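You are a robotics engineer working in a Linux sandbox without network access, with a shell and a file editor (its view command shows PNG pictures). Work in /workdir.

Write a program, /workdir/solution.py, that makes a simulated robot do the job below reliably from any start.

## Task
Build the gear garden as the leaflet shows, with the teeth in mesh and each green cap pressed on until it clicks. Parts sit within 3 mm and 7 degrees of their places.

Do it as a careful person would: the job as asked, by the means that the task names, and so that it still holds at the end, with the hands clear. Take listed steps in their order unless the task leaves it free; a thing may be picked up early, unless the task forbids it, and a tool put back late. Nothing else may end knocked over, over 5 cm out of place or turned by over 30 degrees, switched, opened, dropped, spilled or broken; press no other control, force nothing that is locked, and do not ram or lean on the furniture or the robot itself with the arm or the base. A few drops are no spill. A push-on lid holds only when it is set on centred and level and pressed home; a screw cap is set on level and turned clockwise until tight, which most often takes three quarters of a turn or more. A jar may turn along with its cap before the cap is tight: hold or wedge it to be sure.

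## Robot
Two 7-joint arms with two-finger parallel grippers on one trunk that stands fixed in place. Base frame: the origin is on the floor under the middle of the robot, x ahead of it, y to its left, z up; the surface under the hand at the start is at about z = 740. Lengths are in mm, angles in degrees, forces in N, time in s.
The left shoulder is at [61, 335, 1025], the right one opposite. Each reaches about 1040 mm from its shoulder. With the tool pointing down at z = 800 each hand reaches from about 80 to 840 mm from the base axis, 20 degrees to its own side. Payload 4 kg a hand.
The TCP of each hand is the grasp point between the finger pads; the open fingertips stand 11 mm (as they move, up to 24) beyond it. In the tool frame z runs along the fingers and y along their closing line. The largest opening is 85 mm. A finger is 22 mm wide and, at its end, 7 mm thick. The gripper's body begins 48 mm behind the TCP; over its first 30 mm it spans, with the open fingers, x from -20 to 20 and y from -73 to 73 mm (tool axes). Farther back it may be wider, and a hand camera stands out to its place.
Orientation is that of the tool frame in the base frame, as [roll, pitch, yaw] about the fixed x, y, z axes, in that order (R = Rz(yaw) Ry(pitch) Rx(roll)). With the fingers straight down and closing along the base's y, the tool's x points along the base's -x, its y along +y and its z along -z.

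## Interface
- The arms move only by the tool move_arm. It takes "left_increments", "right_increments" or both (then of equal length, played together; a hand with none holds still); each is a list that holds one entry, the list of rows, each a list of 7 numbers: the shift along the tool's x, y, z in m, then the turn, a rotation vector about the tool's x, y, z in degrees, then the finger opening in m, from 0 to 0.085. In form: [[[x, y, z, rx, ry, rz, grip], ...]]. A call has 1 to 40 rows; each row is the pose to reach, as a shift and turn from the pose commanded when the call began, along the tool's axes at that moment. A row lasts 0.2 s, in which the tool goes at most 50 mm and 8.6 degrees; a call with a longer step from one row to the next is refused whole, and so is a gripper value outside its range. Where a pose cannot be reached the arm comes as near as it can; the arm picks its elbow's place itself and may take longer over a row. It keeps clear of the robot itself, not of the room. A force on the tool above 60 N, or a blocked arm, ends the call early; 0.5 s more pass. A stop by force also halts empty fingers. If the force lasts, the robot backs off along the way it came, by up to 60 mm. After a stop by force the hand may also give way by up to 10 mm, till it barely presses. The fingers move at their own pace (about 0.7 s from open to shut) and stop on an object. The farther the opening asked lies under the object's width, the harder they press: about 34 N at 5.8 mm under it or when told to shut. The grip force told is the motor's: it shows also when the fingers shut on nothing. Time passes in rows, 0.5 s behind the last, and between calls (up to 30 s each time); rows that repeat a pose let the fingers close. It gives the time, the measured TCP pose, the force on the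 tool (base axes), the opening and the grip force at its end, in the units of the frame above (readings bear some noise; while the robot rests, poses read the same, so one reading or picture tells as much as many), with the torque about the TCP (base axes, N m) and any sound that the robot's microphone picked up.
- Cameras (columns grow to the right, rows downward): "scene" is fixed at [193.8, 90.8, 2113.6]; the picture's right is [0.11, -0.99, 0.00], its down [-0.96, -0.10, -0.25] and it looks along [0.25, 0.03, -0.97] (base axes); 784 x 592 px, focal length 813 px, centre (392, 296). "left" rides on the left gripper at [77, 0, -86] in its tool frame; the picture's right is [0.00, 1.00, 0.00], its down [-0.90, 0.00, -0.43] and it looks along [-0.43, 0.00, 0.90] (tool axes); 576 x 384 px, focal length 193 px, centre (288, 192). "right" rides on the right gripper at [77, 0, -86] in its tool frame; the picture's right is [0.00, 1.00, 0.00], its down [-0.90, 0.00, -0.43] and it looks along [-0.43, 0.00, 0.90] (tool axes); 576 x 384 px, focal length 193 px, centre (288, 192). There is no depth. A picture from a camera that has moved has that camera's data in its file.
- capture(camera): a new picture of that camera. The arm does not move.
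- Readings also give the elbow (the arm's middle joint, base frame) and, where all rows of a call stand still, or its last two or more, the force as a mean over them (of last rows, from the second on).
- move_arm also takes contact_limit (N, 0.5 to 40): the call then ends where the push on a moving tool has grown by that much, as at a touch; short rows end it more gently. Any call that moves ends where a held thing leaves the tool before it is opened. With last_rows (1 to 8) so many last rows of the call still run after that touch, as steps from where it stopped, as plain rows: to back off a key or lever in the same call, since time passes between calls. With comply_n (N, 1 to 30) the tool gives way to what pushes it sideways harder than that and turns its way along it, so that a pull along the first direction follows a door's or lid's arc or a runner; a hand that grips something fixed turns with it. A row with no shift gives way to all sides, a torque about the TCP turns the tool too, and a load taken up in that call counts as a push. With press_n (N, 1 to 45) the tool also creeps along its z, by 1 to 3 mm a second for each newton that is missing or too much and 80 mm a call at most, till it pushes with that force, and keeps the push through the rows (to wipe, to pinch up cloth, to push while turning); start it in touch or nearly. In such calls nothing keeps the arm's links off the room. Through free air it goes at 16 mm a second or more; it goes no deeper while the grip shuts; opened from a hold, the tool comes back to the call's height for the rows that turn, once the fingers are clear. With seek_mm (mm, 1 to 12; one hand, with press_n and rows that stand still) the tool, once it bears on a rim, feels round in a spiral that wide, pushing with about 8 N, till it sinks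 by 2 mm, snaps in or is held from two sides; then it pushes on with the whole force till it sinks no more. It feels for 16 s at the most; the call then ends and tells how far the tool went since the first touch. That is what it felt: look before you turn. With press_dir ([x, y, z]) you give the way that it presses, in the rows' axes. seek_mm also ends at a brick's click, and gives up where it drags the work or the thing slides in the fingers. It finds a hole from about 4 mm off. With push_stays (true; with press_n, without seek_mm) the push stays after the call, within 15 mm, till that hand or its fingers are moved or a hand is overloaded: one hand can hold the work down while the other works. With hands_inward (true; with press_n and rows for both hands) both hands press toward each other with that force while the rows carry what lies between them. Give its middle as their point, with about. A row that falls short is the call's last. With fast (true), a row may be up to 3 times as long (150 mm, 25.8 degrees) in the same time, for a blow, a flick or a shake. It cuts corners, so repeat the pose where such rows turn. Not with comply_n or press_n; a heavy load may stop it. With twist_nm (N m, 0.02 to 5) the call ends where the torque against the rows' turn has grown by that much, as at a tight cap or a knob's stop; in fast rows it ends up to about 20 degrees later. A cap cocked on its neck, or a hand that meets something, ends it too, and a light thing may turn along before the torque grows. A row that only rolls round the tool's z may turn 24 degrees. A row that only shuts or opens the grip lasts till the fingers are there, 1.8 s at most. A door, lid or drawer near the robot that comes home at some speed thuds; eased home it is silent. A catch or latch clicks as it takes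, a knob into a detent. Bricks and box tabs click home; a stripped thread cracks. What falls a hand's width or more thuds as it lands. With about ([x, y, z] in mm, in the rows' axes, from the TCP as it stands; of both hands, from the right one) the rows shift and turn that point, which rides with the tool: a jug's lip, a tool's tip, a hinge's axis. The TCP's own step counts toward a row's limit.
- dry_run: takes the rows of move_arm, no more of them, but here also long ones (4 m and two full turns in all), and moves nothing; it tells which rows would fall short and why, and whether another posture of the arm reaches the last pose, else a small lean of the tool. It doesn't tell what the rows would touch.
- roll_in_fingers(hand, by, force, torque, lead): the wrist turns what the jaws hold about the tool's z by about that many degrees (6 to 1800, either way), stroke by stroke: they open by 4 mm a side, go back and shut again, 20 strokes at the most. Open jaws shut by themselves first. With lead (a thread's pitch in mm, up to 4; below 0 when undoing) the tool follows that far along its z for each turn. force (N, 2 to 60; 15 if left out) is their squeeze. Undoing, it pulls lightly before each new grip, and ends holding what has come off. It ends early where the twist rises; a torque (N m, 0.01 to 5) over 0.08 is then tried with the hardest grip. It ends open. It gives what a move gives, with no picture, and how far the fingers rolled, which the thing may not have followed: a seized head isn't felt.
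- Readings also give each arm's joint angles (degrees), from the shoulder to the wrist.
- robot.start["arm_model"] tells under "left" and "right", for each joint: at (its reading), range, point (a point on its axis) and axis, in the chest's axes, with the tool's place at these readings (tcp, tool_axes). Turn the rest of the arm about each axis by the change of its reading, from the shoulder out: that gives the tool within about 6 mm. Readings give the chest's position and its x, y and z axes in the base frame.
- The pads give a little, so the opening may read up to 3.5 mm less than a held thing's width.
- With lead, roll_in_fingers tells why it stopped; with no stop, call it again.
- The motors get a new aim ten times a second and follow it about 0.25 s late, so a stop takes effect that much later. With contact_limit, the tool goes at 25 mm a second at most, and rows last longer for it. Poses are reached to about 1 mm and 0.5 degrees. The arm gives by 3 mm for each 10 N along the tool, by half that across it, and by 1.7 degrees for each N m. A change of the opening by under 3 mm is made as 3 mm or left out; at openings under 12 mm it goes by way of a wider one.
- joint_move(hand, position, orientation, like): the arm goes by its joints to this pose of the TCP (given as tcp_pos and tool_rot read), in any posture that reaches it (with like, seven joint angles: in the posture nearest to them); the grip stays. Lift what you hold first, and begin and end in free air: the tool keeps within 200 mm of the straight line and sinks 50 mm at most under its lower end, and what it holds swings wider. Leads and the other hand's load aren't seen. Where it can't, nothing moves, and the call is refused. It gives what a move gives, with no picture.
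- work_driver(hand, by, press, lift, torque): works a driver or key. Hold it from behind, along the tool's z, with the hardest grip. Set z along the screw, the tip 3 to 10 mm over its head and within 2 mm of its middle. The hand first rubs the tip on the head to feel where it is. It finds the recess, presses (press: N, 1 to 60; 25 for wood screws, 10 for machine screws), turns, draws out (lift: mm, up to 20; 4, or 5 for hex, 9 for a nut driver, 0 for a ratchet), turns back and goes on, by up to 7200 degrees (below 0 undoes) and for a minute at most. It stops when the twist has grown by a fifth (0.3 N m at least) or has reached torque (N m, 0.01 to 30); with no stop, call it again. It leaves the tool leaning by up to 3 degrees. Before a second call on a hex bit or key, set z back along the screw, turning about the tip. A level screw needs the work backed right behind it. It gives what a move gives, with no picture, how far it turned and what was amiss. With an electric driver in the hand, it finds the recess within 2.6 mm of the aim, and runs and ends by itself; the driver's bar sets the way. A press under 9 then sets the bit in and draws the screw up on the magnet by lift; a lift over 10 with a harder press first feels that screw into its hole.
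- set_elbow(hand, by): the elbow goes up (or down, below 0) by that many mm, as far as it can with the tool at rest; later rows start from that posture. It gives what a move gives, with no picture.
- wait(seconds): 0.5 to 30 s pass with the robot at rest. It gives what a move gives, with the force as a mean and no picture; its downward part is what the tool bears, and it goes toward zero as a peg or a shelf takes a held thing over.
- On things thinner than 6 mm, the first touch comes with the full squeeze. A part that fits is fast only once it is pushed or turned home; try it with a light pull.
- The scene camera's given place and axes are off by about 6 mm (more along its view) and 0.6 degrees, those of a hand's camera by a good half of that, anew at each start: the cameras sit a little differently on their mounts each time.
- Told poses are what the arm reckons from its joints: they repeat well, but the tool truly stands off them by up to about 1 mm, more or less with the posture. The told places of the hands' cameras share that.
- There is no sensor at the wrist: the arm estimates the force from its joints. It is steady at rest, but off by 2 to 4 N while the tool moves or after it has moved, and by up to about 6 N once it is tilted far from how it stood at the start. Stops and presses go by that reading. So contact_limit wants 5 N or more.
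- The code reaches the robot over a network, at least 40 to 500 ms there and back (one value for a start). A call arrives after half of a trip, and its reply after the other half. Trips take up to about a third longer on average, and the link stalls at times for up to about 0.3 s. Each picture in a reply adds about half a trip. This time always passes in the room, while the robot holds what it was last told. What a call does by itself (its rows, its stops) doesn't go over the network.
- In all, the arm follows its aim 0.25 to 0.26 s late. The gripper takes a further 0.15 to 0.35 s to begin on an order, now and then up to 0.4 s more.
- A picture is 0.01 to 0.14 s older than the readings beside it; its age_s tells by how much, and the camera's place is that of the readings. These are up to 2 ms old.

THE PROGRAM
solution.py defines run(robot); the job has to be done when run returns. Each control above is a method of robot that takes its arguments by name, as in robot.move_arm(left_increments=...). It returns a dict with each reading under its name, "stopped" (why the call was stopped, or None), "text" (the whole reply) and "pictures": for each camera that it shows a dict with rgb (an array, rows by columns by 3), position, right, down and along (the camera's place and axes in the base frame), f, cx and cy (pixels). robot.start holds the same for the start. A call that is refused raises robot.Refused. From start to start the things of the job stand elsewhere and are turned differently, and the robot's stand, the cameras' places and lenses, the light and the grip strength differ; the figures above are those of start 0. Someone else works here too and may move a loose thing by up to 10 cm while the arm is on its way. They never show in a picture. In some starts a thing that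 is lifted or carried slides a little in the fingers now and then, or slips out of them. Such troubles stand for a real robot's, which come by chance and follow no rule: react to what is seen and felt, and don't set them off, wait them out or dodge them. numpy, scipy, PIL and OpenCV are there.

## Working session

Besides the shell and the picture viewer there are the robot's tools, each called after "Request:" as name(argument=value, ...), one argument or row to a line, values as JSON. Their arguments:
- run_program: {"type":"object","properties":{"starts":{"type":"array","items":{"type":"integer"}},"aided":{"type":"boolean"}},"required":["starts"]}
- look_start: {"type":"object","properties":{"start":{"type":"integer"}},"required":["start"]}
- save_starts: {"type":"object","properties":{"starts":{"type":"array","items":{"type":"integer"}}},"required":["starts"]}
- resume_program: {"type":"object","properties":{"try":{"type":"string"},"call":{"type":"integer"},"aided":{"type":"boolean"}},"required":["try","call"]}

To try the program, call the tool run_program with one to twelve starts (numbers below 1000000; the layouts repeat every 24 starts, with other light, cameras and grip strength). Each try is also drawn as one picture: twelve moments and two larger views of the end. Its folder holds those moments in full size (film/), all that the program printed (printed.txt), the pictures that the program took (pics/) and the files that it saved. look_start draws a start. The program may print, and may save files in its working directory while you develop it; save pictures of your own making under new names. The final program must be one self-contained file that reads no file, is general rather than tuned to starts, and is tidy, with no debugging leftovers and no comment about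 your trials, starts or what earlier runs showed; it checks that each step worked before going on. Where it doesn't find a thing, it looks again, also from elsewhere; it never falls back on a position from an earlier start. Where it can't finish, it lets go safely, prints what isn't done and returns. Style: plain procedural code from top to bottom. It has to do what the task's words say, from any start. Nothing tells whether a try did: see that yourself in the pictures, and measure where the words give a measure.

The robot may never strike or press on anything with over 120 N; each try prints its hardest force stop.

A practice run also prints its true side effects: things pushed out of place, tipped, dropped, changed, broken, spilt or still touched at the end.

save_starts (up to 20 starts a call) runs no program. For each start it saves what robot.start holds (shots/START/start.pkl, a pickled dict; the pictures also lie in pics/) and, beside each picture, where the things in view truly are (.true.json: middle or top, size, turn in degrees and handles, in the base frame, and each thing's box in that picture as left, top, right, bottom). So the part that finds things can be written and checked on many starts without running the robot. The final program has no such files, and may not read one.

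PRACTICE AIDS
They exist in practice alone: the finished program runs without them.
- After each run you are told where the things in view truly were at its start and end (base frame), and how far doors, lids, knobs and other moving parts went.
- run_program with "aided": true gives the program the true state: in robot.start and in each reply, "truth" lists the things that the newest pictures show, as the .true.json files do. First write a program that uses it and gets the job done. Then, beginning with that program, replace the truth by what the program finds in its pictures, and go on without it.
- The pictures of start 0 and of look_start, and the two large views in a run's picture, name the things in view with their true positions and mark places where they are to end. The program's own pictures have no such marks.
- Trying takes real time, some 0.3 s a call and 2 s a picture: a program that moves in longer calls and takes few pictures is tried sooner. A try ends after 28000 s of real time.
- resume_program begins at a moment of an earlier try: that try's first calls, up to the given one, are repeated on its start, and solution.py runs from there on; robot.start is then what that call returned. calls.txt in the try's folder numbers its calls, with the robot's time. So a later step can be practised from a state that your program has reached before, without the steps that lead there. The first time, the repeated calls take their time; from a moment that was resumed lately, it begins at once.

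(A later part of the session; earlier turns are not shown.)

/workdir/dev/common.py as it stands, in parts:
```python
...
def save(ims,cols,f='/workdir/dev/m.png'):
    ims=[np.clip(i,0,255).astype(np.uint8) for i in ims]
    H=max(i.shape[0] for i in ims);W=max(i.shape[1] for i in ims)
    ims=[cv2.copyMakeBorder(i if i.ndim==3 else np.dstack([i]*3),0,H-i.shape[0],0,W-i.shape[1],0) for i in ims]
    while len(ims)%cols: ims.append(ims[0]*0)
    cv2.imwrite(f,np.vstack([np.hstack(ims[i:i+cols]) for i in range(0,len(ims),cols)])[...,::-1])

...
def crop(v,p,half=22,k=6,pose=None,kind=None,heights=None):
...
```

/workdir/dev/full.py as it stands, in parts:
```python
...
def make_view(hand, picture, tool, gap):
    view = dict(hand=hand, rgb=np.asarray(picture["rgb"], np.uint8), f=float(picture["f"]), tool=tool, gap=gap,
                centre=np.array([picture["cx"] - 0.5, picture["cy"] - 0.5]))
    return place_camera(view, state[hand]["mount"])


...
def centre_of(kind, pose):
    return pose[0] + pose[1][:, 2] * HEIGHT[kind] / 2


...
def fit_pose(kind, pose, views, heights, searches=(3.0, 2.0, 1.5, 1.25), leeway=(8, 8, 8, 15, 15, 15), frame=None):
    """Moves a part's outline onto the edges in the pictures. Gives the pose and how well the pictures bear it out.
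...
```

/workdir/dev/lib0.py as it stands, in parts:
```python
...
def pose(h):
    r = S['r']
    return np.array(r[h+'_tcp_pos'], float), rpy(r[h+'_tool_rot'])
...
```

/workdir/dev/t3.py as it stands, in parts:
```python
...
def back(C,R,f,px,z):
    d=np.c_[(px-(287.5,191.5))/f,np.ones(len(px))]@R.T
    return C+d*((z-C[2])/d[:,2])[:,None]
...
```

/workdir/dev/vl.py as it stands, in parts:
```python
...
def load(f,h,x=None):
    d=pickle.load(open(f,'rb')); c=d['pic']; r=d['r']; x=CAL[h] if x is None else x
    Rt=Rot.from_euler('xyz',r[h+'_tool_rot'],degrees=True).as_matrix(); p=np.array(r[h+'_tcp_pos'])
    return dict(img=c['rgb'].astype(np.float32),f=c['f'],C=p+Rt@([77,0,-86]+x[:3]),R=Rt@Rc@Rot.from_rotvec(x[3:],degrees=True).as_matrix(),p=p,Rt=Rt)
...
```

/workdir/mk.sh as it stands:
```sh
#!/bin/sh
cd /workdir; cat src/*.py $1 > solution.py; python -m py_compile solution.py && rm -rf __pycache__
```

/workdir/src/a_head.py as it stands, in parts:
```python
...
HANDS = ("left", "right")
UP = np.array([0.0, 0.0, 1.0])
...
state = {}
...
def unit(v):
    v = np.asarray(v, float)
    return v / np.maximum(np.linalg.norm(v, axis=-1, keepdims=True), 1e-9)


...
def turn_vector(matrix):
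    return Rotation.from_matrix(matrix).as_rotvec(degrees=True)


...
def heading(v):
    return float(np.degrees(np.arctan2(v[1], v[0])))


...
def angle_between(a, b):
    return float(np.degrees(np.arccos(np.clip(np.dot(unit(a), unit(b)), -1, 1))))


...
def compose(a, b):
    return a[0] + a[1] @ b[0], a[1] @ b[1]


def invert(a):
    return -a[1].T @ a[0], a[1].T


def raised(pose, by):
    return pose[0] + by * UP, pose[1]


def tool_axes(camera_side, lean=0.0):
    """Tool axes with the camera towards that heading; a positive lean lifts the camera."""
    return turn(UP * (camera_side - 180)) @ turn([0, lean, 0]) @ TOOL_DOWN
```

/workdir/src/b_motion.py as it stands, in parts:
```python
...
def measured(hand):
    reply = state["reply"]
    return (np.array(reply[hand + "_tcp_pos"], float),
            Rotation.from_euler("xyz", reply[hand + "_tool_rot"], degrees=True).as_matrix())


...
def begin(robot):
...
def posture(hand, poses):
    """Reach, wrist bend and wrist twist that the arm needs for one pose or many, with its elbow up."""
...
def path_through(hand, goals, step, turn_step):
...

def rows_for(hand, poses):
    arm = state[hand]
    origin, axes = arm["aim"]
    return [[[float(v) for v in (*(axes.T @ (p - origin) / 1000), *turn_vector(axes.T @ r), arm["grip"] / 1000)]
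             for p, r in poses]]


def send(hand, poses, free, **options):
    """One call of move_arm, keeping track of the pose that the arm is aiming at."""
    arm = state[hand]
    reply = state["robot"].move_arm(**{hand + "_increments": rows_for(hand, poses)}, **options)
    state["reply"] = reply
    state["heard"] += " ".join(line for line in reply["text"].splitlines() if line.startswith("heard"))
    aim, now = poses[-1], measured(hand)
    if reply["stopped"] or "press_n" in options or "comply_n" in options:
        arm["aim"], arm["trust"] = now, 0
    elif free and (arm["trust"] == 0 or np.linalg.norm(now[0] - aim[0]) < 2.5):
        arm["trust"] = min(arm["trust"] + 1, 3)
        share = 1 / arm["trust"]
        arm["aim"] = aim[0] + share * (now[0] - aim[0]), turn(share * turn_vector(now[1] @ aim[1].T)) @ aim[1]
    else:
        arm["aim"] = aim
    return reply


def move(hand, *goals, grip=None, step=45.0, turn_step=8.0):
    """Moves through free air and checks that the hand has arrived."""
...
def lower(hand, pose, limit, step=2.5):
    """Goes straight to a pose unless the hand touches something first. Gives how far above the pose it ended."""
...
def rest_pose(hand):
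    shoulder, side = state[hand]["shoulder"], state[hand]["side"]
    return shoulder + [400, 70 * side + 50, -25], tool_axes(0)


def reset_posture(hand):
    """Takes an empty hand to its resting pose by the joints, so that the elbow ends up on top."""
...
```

```bash
cd /workdir && cut -c1-220 runs/014_start6/log.txt | head -130; ls -la runs/014_start6 | head -20; df -h /workdir | tail -1
```

```text
   45   31 calibrate left (array([594.4, 164.7, 770.9]), 0.1657251991924293) [ 0.6  3.4  0.4  0.   0.5 -0.1]
  112   80 calibrate right (array([594.8, 164.7, 770.5]), -0.00044931196984819544) [-1.5 -0.6 -3.  -0.1 -0.3 -0.3]
  135  100 blocks [([514.0, 24.0], [675.0, 305.0], 771), ([468.0, -195.0], [952.0, 523.0], 749), ([504.0, -161.0], [588.0, -33.0], 770), ([830.0, -49.0], [1104.0, 375.0], 1000)]
  135  123   found 0.64 red [595.4 481.2 760.9] t0 h-79 err [-0.6 -0.8 -0.1] t0 yaw -0.4
  135  123   found 0.73 yellow [740.2 358.2 760.4] t0 h7 err [-0.8 -0.8 -0.6] t0 yaw -0.2
  135  123   found 0.69 blue [417.  462.4 749.6] t0 h21 err [1.  0.4 1.6] t0 yaw -0.2
  135  123   found 0.69 orange [452.1 309.5 757.3] t15 h16 err [-0.9 -0.5  0.3] t15 yaw 1.4
  135  123   found 0.66 purple [749.3 504.6 760. ] t0 h21 err [-0.7 -0.4 -1. ] t0 yaw 0.0
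  135  123   found 0.62 pink [630.1 379.4 761.1] t0 h31 err [-0.9 -0.6  0.1] t0 yaw 0.1
  135  123   found 0.84 daisy [762.4 -95.5 764.8] t0 h-0 err [-0.6 -0.5 -0.2] t0 yaw -0.1
  135  123   found 0.76 cap [ 690.8 -155.6  757. ] t0 h94 err [-1.2 -0.6  0. ] t0
  135  123   found 0.72 cap [749.4 238.2 754.6] t180 h154
  135  123   found 0.72 cap [639.1 -56.8 757.2] t0 h166 err [-0.9 -0.8  0.2] t0
  135  123   found 0.71 cap [ 775.9 -147.5  757.3] t0 h97
  135  123   found 0.69 cap [733.  101.5 758.4] t0 h174 err [-1.  -0.5  1.4] t0
  135  123   found 0.64 cap [ 539.  -187.4  756.9] t0 h-170
  135  123   found 0.73 axle [ 623.2 -154.9  773.6] t0 h-95 err [-0.8 -0.9 -0.4] t0
  135  123   found 0.66 axle [735.5  44.4 774.5] t0 h-170 err [-0.5 -0.6  0.5] t0
  135  123   found 0.62 axle [ 483.1 -145.4  775.5] t0 h70 err [-0.9 -0.4  1.5] t0
  135  123   found 0.60 axle [668.5  -9.6 774.3] t0 h-119 err [-0.5 -0.6  0.3] t0
  135  123   found 0.53 axle [494.4 -78.7 774.5] t0 h83 err [-0.6 -0.7  0.5] t0
  135  123   found 0.48 axle [427.4 -68.6 764.7] t0 h-4 err [-0.6 -0.6 -0.3] t0
  135  123 find_parts 20 views, to #37 missing {}
  165  140    refit #39 True 0.73 axle [ 623.  -154.4  774.6] t0 h173 err [-1.  -0.4  0.6] t0
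  165  141 PLAN axle right cost 0.6 pick [ 623.  -154.4  793.6] lean 0v side 13 open 21.8 | place [589.7  61.  801.4] lean 0v side 40 5 
  171  144    lower short -0.1 xy [-0.1 -0. ] F [-0.1  0.5  0.2]
  174  146    lower short -0.4 xy [-0.5  0.1] F [ 2.3 -0.3  1.2]
  176  148    grip 0.0 -> 11.6 26.8
  181  154    in hand #41 False 11.6 axle [588.7  60.9 852.9] t0 h-36 err [-0.3 -1.1 -0.1] t0
  188  161    lower short 0.8 xy [ 0.1 -0. ] F [ 1.4 -0.1  2.2]
  190  163    grip 21.8 -> 21.6 0.1
  195  168    refit #43 True 0.74 axle [590.   60.6 782.3] t0 h7 err [ 0.  -1.4 -0.7] t0
  206  176    refit #45 True 0.81 axle [ 483. -145.  774.] t0 h-103 err [-1. -0. -0.] t0
  206  177 PLAN axle left cost 0.7 pick [ 483. -145.  793.] lean 0v side -13 open 21.8 | place [623.2 234.9 801.9] lean 0v side -10 1 
  212  179    lower short 0.3 xy [0.5 0. ] F [ 0.2 -0.6  2.5]
  215  182    lower short -0.1 xy [-0.3 -0.3] F [0.5 0.2 1.6]
  217  183    grip 0.0 -> 12.1 26.9
  223  189    in hand #47 False 12.1 axle [623.6 234.8 853. ] t0 h-100 err [-0.4 -0.2 -0. ] t1
  230  195    lower short 0.0 xy [-0.  -0.2] F [1.1 0.7 1.7]
  232  197    grip 21.8 -> 21.6 0.1
  237  201    refit #49 True 0.76 axle [623.5 235.1 781.9] t0 h-48 err [-0.5  0.1 -1.1] t0
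  244  208    refit #51 True 0.78 axle [494.2 -77.7 773.7] t0 h120 err [-0.8  0.3 -0.3] t0
  244  210 PLAN axle left cost 1.3 pick [486.7 -77.8 792.7] lean 0v side 0 open 21.8 | place [576.8 269.  801.9] lean 0v side -10 0 
  250  213    lower short -0.1 xy [ 0.  -0.4] F [ 1.3 -1.6  1.5]
  253  215    lower short -0.3 xy [-0.4  0.1] F [ 0.1 -0.5  0.5]
  255  217    grip 0.0 -> 11.6 26.7
  260  224    in hand #53 False 11.6 axle [584.9 267.8 853.2] t0 h-145 err [-0.1 -0.2  0.2] t0
  267  231    lower short 0.2 xy [-0.3  0.1] F [ 1.3 -0.8  2.5]
  269  233    grip 21.8 -> 21.6 0.2
  274  239    refit #55 True 0.77 axle [584.3 267.7 782.7] t0 h-18 err [-0.7 -0.3 -0.3] t0
  280  244    refit #57 True 0.53 axle [426.8 -68.3 763.7] t0 h-45 err [-1.2 -0.3 -1.3] t0
  280  244 PLAN axle left cost 0.6 pick [426.8 -68.3 782.7] lean 0v side -45 open 21.8 | place [637.1 156.5 801.9] lean 0v side -20 3 
  285  248    lower short -0.0 xy [-0.8  0.7] F [0.  0.4 1.7]
  288  251    lower short 0.4 xy [-0.4  0.3] F [-0.3 -0.2  2.4]
  290  252    grip 0.0 -> 12.1 27.0
  295  258    in hand #59 False 12.1 axle [637.3 157.  852.5] t0 h25 err [-0.7 -0.  -1.5] t0
  302  265    lower short -0.6 xy [ 0. -0.] F [-0.6 -1.8  1.5]
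  304  267    grip 21.8 -> 21.6 0.1
  310  272    refit #61 True 0.77 axle [637.3 156.2 782.1] t0 h-35 err [-0.7 -0.8 -0.9] t0
  314  276    refit #63 True 0.77 axle [668.   -9.4 774.8] t0 h164 err [-1.  -0.4  0.8] t0
  314  277 PLAN axle left cost 1.1 pick [666.1  -8.5 794.7] lean 5^ side -26 open 21.8 | place [614.1 108.9 802.7] lean 5^ side 40 4 
  319  280    lower short -0.1 xy [0.3 0.2] F [-0.3 -0.1  0.7]
  322  283    lower short -0.3 xy [0.5 0.1] F [ 0.1 -0.4  0.9]
  324  284    grip 0.0 -> 12.1 26.8
  329  291    in hand #65 False 12.1 axle [616.1 110.5 853. ] t0 h30 err [-0.9 -0.5  1. ] t0
  336  297    lower short 0.8 xy [-0.2  0.2] F [0.3 0.5 1. ]
  338  300    grip 21.8 -> 21.6 0.2
  343  305    refit #67 True 0.77 axle [615.7 110.3 782.4] t0 h64 err [-0.3 -0.7 -0.6] t0
  350  310    refit #69 True 0.73 axle [735.4  44.6 774.6] t0 h36 err [-0.6 -0.4  0.6] t0
  362  319    refit #71 True 0.67 axle [734.8  44.7 774.9] t0 h-69 err [-1.2 -0.3  0.9] t0
  362  320 PLAN axle right cost 2.2 pick [727.6  40.4 796.1] lean 20^ side 31 open 21.8 | place [599.7 190.2 803.7] lean 20^ side 10 2 
  368  323    lower short 0.4 xy [-0.1 -0.9] F [0.  0.  0.6]
  371  325    lower short 0.2 xy [ 0.9 -0.4] F [ 0.3 -2.8 -0.2]
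  373  327    grip 0.0 -> 11.6 26.7
  378  332    in hand #73 False 11.6 axle [608.9 191.  851.9] t0 h-33 err [-1.1 -1.   0.9] t1
  384  338    send right {'contact_limit': 5.5} [601.  189.7 818.2] F [ 1.5 -1.   0.5] gap 11.6 stopped in row 25 (right hand): the force on the tool changed by as much as was asked; the commanded pose now  []
  384  338    lower short 13.6 xy [ 0.6 -0.6] F [ 1.5 -1.   0.5]
  392  350    send right {'press_n': 9.0, 'seek_mm': 3.5} [595.8 190.7 810.8] F [1.6 2.1 1.5] gap 11.6 stopped in row 3 (right hand): it sank and bears again, or is held from two sides; the commanded pose is now t ['the 
  396  354    in hand #74 False 11.6 axle [608.1 191.1 852.8] t0 h53 err [-1.9 -0.9 -0.2] t7
  402  360    send right {'contact_limit': 5.5} [600.5 190.1 817.7] F [ 1.8 -1.1  0.5] gap 11.6 stopped in row 27 (right hand): the force on the tool changed by as much as was asked; the commanded pose now  []
  402  360    lower short 13.1 xy [ 0.1 -0.2] F [ 1.8 -1.1  0.5]
  415  383    send right {'press_n': 9.0, 'seek_mm': 3.5} [595.8 190.2 809.2] F [1.6 1.6 0.6] gap 11.6 stopped in row 3 (right hand): it sank and bears again, or is held from two sides; the commanded pose is now t ['the 
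  418  387    in hand #75 False 11.6 axle [607.6 191.5 852.2] t0 h-170 err [-1.4 -1.5 -1.8] t7
  425  393    send right {'contact_limit': 5.5} [600.5 190.5 815.8] F [2.5 1.8 0.9] gap 11.6 stopped in row 26 (right hand): the force on the tool changed by as much as was asked; the commanded pose now  []
  425  393    lower short 11.2 xy [0.1 0.2] F [2.5 1.8 0.9]
  434  409    send right {'press_n': 9.0, 'seek_mm': 3.5} [596.5 190.2 806.3] F [ 2.7  0.4 -0.2] gap 11.6 stopped in row 3 (right hand): it sank and bears again, or is held from two sides; the commanded pose is now t ['t
  437  412    grip 21.8 -> 21.6 0.1
  442  417    refit #77 True 0.75 axle [607.6 191.3 780.4] t0 h126 err [-0.4 -0.7 -2.6] t0
  452  424    refit #79 True 0.70 blue [415.9 461.8 747.3] t0 h21 err [-0.1 -0.2 -0.7] t0 yaw -0.2
  452  425 PLAN blue left cost 5.1 pick [417.5 462.4 762.5] lean 5v side 21 open 66.0 | place [608.6 190.3 798. ] lean 5v side -50 2 
  460  428    lower short 0.0 xy [ 0.9 -0.1] F [1.2 0.3 1.7]
  464  430    lower short -0.1 xy [1.  0.3] F [ 0.9 -0.1  2.3]
  466  432    grip 53.5 -> 55.9 17.8
  471  437    in hand #81 False 55.9 blue [607.6 191.3 837.6] t0 h-50 err [-0.4 -0.7 -0.4] t0 yaw 0.0
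  477  442    lower short 0.1 xy [0.2 0.2] F [-0.6  0.6  2.2]
  479  444    grip 66.0 -> 66.0 0.0
  484  448    refit #83 True 0.65 blue [608.1 192.  782.1] t0 h-50 err [ 0.1  0.  -0.9] t0 yaw 0.0
  491  454    refit #85 True 0.78 yellow [740.5 358.4 760.6] t0 h7 err [-0.5 -0.6 -0.4] t0 yaw 0.0
  498  459    refit #87 True 0.79 yellow [740.5 358.7 760.5] t0 h7 err [-0.5 -0.3 -0.5] t0 yaw -0.1
  507  465    refit #89 True 0.80 yellow [740.5 358.7 760.1] t0 h7 err [-0.5 -0.3 -0.9] t0 yaw 0.0
  517  472    refit #91 True 0.76 yellow [740.6 358.6 759.8] t0 h7 err [-0.4 -0.4 -1.2] t0 yaw -0.1
  517  473    cannot follow left [731.6 376.5 852.1] lean 0v side 117
  517  474    cannot follow left [731.6 376.5 852.1] lean 0v side 117
  517  475    cannot follow left [731.6 376.5 852.1] lean 0v side 117
  517  475 TROUBLE in travel the left hand has no way to its goal
  517  476    cannot follow left [731.6 376.5 852.1] lean 0v side 117
  517  477    cannot follow left [731.6 376.5 852.1] lean 0v side 117
  517  478    cannot follow left [731.6 376.5 852.1] lean 0v side 117
  517  478 TROUBLE in travel the left hand has no way to its goal
  517  479    cannot follow left [731.6 376.5 852.1] lean 0v side 117
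  517  480    cannot follow left [731.6 376.5 852.1] lean 0v side 117
  517  481    cannot follow left [731.6 376.5 852.1] lean 0v side 117
  517  481 TROUBLE in travel the left hand has no way to its goal
  517  482    cannot follow left [731.6 376.5 852.1] lean 0v side 117
  517  483    cannot follow left [731.6 376.5 852.1] lean 0v side 117
  517  484    cannot follow left [731.6 376.5 852.1] lean 0v side 117
  517  484 TROUBLE in travel the left hand has no way to its goal
  517  485    cannot follow left [731.6 376.5 852.1] lean 0v side 117
  517  486    cannot follow left [731.6 376.5 852.1] lean 0v side 117
  517  487    cannot follow left [731.6 376.5 852.1] lean 0v side 117
  517  487 TROUBLE in travel the left hand has no way to its goal
  517  488    cannot follow left [731.6 376.5 852.1] lean 0v side 117
  517  489    cannot follow left [731.6 376.5 852.1] lean 0v side 117
  517  490    cannot follow left [731.6 376.5 852.1] lean 0v side 117
  517  490 TROUBLE in travel the left hand has no way to its goal
  517  491    cannot follow left [731.6 376.5 852.1] lean 0v side 117
  517  492    cannot follow left [731.6 376.5 852.1] lean 0v side 117
  517  493    cannot follow left [731.6 376.5 852.1] lean 0v side 117
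  517  493 TROUBLE in travel the left hand has no way to its goal
  517  494    cannot follow left [731.6 376.5 852.1] lean 0v side 117
total 28464
drwxr-xr-x  4 agent agent     4096 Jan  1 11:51 .
drwxr-xr-x 22 agent agent     4096 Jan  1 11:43 ..
-rw-r--r--  1 agent agent     6810 Jan  1  1970 calls.txt
drwxr-xr-x  2 agent agent     4096 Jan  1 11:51 film
-rw-r--r--  1 agent agent  1301952 Jan  1  1970 film.png
-rw-r--r--  1 agent agent    11483 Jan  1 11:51 log.txt
drwxr-xr-x  2 agent agent    12288 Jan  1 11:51 pics
-rw-r--r--  1 agent agent      659 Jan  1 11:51 printed.txt
-rw-r--r--  1 agent agent    86585 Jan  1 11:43 solution.py
-rw-r--r--  1 agent agent 27704162 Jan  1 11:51 trace.pkl
/dev/vda        252G  2.0G   80G   3% /
```

```bash
cd /workdir && python - <<'E'
import sys; sys.path.insert(0,'dev')
from common import *
d=pickle.load(open('runs/014_start6/trace.pkl','rb')); begin(types.SimpleNamespace(start=d['start']))
for v in d['views'][-8:]: print(v['tool'][0],heading(v['tool'][1][:,0]),angle_between(v['tool'][1][:,2],-UP),np.array(posture('left',v['tool'])))
E
cat > dev/e7.py <<'E'

def run(robot):
    np.set_printoptions(precision=2,suppress=True,linewidth=220)
    begin(robot); state['table']=740.
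    for h in HANDS: reset_posture(h)
    h='left'
    a=(np.array([600,376,900.]),tool_axes(-110)); b=(np.array([600,376,900.]),tool_axes(117))
    move(h,a); way=path_through(h,[b],40,7.5)
    print(len(way),robot.dry_run(left_increments=rows_for(h,way))['text'][:300])
    rows=np.array(rows_for(h,way)[0])
    for i in range(1,len(rows)):
        if rows[i,3:6]@rows[i-1,3:6]<0 and np.linalg.norm(rows[i,3:6])>60: rows[i,3:6]-=360*unit(rows[i,3:6])
    print(robot.dry_run(left_increments=[rows.tolist()])['text'][:300])
    try:
        r=robot.move_arm(left_increments=[rows.tolist()]); state['reply']=r; print(r['stopped'],r['left_tool_rot'],r['left_joint angles']); state[h]['aim']=b
    except Exception as e: print(repr(e))
    for h,p in (('left',(np.array([608,192,900.]),tool_axes(0))),('right',(np.array([600,190,900.]),tool_axes(10,20)))):
        move(h,p); 
        for dz,step,lim in ((10,2.5,5.5),(3,1.5,5.5),(3,1.5,None),(10,2.5,None)):
            out=[]
            for i in range(6):
                q=raised(state[h]['aim'],-dz); send(h,path_through(h,[q],step,8)+[q],False,**({'contact_limit':lim} if lim else {})); out.append(measured(h)[0]-q[0])
            print(h,dz,lim,' '.join(str(o.round(1)) for o in out)); 
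            q=raised(state[h]['aim'],6*dz); send(h,path_through(h,[q],20,8)+[q],False)
        out=[]
        for i in range(5): send(h,[state[h]['aim']]*2,False); out.append(measured(h)[0]-state[h]['aim'][0])
        print('still',' '.join(str(o.round(1)) for o in out))
        if h=='left':
            move(h,(np.array([560,165,830.]),tool_axes(0)),grip=0); lower(h,(np.array([560,165,785.]),tool_axes(0)),5.5); print(state['reply']['text'][:700]); move(h,raised(state[h]['aim'],100))
        move(h,rest_pose(h))
E
./mk.sh dev/e7.py
```

```text
[668.5 357.3 851.3] 56.90000000000001 0.22360670692926835 [624.95  65.39 -54.88]
[718.5 252.2 852.5] 56.89999999999999 0.10000000000019954 [677.91  75.14 -64.04]
[668.6 367.  852.2] -62.90000000000002 0.1999999999979899 [623.53  64.85  65.78]
[730.1 465.7 851.7] -62.900000000000006 0.10000000000019954 [695.88  79.35  73.96]
[721.4 379.8 851.8] 87.10000000000001 0.10000000000019954 [676.75  74.79 -83.19]
[735.1 258.4 851.8] 86.9 0.0 [692.96  78.62 -93.42]
[719.4 339.8 851.5] -93.09999999999998 0.29999999999931143 [674.81  74.63  93.46]
[745.6 458.9 852.1] -93.09999999999998 0.22360670692926835 [710.98  84.16 103.33]
```

Request:
run_program(
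  starts=[6],
  aided=true,
)

```text
start 6: the program ran to its end; ended at 148 s after 80 calls; force stops 0; side effects: none; picture: runs/015_start6/film.png
truly, at the start (base frame, mm): wooden axle middle [495.0, -78.0, 774.0], turned 11.0 degrees; red gear middle [596.0, 482.0, 770.0], turned -79.0 degrees; wooden axle middle [428.0, -68.0, 765.0], turned 131.0 degrees; yellow gear middle [741.0, 359.0, 761.0], turned 142.0 degrees; wooden axle middle [484.0, -145.0, 774.0], turned 163.0 degrees; blue gear middle [416.0, 462.0, 748.0], turned 57.0 degrees; wooden axle middle [736.0, 45.0, 774.0], turned -46.0 degrees; orange gear middle [453.0, 310.0, 757.0], turned 150.0 degrees; wooden axle middle [669.0, -9.0, 774.0], turned -51.0 degrees; purple gear middle [750.0, 505.0, 761.0], turned 171.0 degrees; wooden axle middle [624.0, -154.0, 774.0], turned 153.0 degrees; pink gear middle [631.0, 380.0, 761.0], turned -5.0 degrees; daisy disc middle [763.0, -95.0, 765.0], turned -90.0 degrees; axle cap middle [734.0, 102.0, 757.0], turned -86.0 degrees; axle cap middle [692.0, -155.0, 757.0], turned 46.0 degrees; axle cap middle [640.0, -56.0, 757.0], turned 128.0 degrees
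truly, at the end (base frame, mm): wooden axle middle [495.0, -78.0, 774.0], turned 11.0 degrees; red gear middle [596.0, 482.0, 770.0], turned -79.0 degrees; wooden axle middle [428.0, -68.0, 765.0], turned 131.0 degrees; yellow gear middle [741.0, 359.0, 761.0], turned 142.0 degrees; wooden axle middle [484.0, -145.0, 774.0], turned 163.0 degrees; blue gear middle [416.0, 462.0, 748.0], turned 57.0 degrees; wooden axle middle [736.0, 45.0, 774.0], turned -46.0 degrees; orange gear middle [453.0, 310.0, 757.0], turned 150.0 degrees; wooden axle middle [669.0, -9.0, 774.0], turned -51.0 degrees; purple gear middle [750.0, 505.0, 761.0], turned 171.0 degrees; wooden axle middle [624.0, -154.0, 774.0], turned 153.0 degrees; pink gear middle [631.0, 380.0, 761.0], turned -5.0 degrees; daisy disc middle [763.0, -95.0, 765.0], turned -90.0 degrees; axle cap middle [734.0, 102.0, 757.0], turned -86.0 degrees; axle cap middle [692.0, -155.0, 757.0], turned 46.0 degrees; axle cap middle [640.0, -56.0, 757.0], turned 128.0 degrees
31 left hand would fall short: row 25, 26, 27, 28, 29, 30, 31 (row 25: joint 6, 7 at its end (1 is at the shoulder); short by 1.0 mm and 67.0 degrees; another posture of the arm reaches the last pose)
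every row is in reach
None [179.7, 0.1, 117.1] [13.1, 40.7, 32.4, 80.1, -22.6, 65.4, -94.8]
left 10 5.5 [-0.9  0.2  0.5] [-0.2 -0.1  0.1] [-0.1 -0.1  0.4] [ 0.1 -0.2  0.5] [-0.7 -0.1  0.1] [-0.3 -0.2  0.3]
left 3 5.5 [-0.1 -0.4  0.3] [ 0.1 -0.5  0.2] [ 0.2 -0.5  0.5] [ 0.2 -0.4 -0.1] [-0.3 -0.7  0.4] [ 0.  -0.7 -0.2]
left 3 None [-0.3 -0.3 -0.5] [-0.2 -0.3  0.4] [ 0.  -0.2 -0. ] [ 0.  -0.2  0.8] [ 0.  -0.3  0.7] [ 0.3 -0.5  0.3]
left 10 None [ 0.  -0.5 -0.1] [-0.5  0.2  0.1] [-0.2 -0.1 -0.3] [ 0.1 -0.2  0.1] [ 0.1 -0.4  0.2] [-0.1 -0.4 -0. ]
still [-0.3 -0.3  0.4] [-0.3 -0.3  0.4] [-0.3 -0.3  0.4] [-0.3 -0.3  0.4] [-0.3 -0.3  0.4]
time: 85.8
left_tcp_pos: [559.8, 164.7, 794.5]
left_tool_rot: [179.9, -0.2, 0.1]
left_force: [0.2, 0.3, 1.5]
left_ft_torque: [-0.04, 0.19, 0.16]
left_finger_gap: 0.0
left_gripper_force: 18.8
left_joint angles: [19.3, 45.1, 1.9, 88.7, -1.9, 46.0, -16.8]
left_elbow: [343.0, 237.1, 1322.1]
right_tcp_pos: [457.3, -354.4, 1000.1]
right_tool_rot: [179.9, -0.2, 0.3]
right_force: [-0.2, 1.0, -0.5]
right_ft_torque: [0.05, -0.07, 0.05]
right_finger_gap: 85.2
right_gripper_force: 0.0
right_joint angles: [0.9, 14.7, 5.8, 98.2, -1.6, 67.0, 5.6]
right_elbow: [166.9, -334.1, 1431.8]
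left joints allow a turn about the tool's z of: [240.0, -200.0]
chest position: [0.1, 0.1, 1024.8]
chest axes: [[1.0, 0.0, 0.
right 10 5.5 [ 0.   0.  -0.2] [-0.1  0.  -0.4] [-0.   0.2 -0.5] [-0.2 -0.1 -0.5] [-0.   0.1  0. ] [-0.2  0.  -0.3]
right 3 5.5 [ 0.5  0.3 -0.6] [0.5 0.5 0. ] [-0.  -0.1  0.3] [-0.  -0.1 -0.6] [-0.  -0.2  0.3] [0.2 0.2 0.1]
right 3 None [ 0.  -0.3 -0.1] [ 0.1  0.3 -0.1] [ 0.5  0.3 -0.3] [ 0.2  0.3 -0.3] [ 0.5  0.4 -0.4] [ 0.4  0.4 -0.5]
right 10 None [ 0.1  0.5 -0.2] [0.1 0.3 0.1] [-0.1 -0.1  0.1] [ 0.1  0.4 -0.4] [-0.   0.1  0.1] [0.  0.1 0.1]
still [-0.4  0.3 -0.3] [-0.4  0.3 -0.3] [-0.4  0.3 -0.3] [-0.4  0.3 -0.3] [-0.4  0.3 -0.3]
```

```bash
cd /workdir && python - <<'E'
p='src/b_motion.py'; s=open(p).read()
a=s.index('def rows_for('); b=s.index('def send(')
s=s[:a]+'''def rows_for(hand, poses):
    """The poses as rows of move_arm; a turn goes on past half a circle instead of jumping back."""
    origin, axes = state[hand]["aim"]
    rows, before = [], np.zeros(3)
    for position, turned in poses:
        vector = turn_vector(axes.T @ turned)
        before = min(vector, vector - 360 * unit(vector), key=lambda option: np.linalg.norm(option - before))
        rows.append([float(v) for v in (*(axes.T @ (position - origin) / 1000), *before, state[hand]["grip"] / 1000)])
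    return [rows]


'''+s[b:]
open(p,'w').write(s)
E
cat >> dev/common.py <<'E'

def open_trace(run):
    f=glob.glob('/workdir/runs/%s*/trace.pkl'%run)[0]; d=pickle.load(open(f,'rb')); begin(types.SimpleNamespace(start=d['start']))
    for h in HANDS: state[h].update(d['arms'][h])
    state['board']=state['left']['board']; state['table']=state['board'][0][2]-31; state['blocks']=d['blocks']
    V=[None]
    for r in d['views']:
        v=make_view(r['hand'],dict(r['pic'],rgb=cv2.imdecode(r['pic']['rgb'],1)),r['tool'],r['gap']); v.update({k:r[k] for k in ('by','truth','load','parts','time')}); V.append(v)
    return V
E
cat > dev/t20.py <<'E'
from common import *
V=open_trace(sys.argv[1]); ims=[]
for i,v in enumerate(V):
    if v and v['load'] and v['by']=='check_load':
        k=v['load']['kind']; pose=compose(v['tool'],invert(v['load']['grasp'])); R=v['tool'][1]
        f,s=fit_pose(k,pose,[v],None,(3,2,1.5,1.25),(1.5,.3,1.5,.5,5,5),R)
        f0,s0=fit_pose(k,pose,[v],None,(1.25,),(.01,)*6,R)
        print(i,k,'%.2f -> %.2f'%(s0,s),(centre_of(k,f)-centre_of(k,pose))@R,turn_vector(f[1]@pose[1].T)@R)
        ims.append(crop(v,centre_of(k,pose),32,5,f,k))
save(ims[:20],5)
E
cd dev; rm -f m.png; python t20.py 014
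```

```text
41 axle 0.73 -> 0.79 [0.06 0.01 0.03] [-0.   -0.32 -0.  ]
47 axle 0.73 -> 0.75 [ 0.16 -0.02  0.08] [ 0.02 -0.74  0.02]
53 axle 0.72 -> 0.72 [-0.08  0.01  0.1 ] [-0.01 -0.   -0.  ]
59 axle 0.34 -> 0.86 [-0.37 -0.   -0.21] [ 0.   -1.49  0.  ]
65 axle 0.54 -> 0.74 [ 0.06 -0.    0.04] [-0.    1.99 -0.  ]
73 axle 0.34 -> 0.75 [0.39 0.02 0.4 ] [ 0.01 -3.58  0.09]
74 axle 0.31 -> 0.57 [ 0.61 -0.02  0.29] [0.   2.51 0.  ]
75 axle 0.32 -> 0.67 [ 0.66 -0.    0.27] [-0.01  3.63  0.31]
81 blue 0.69 -> 0.71 [-0.   -0.02 -0.17] [-0.02  0.28 -0.04]
```

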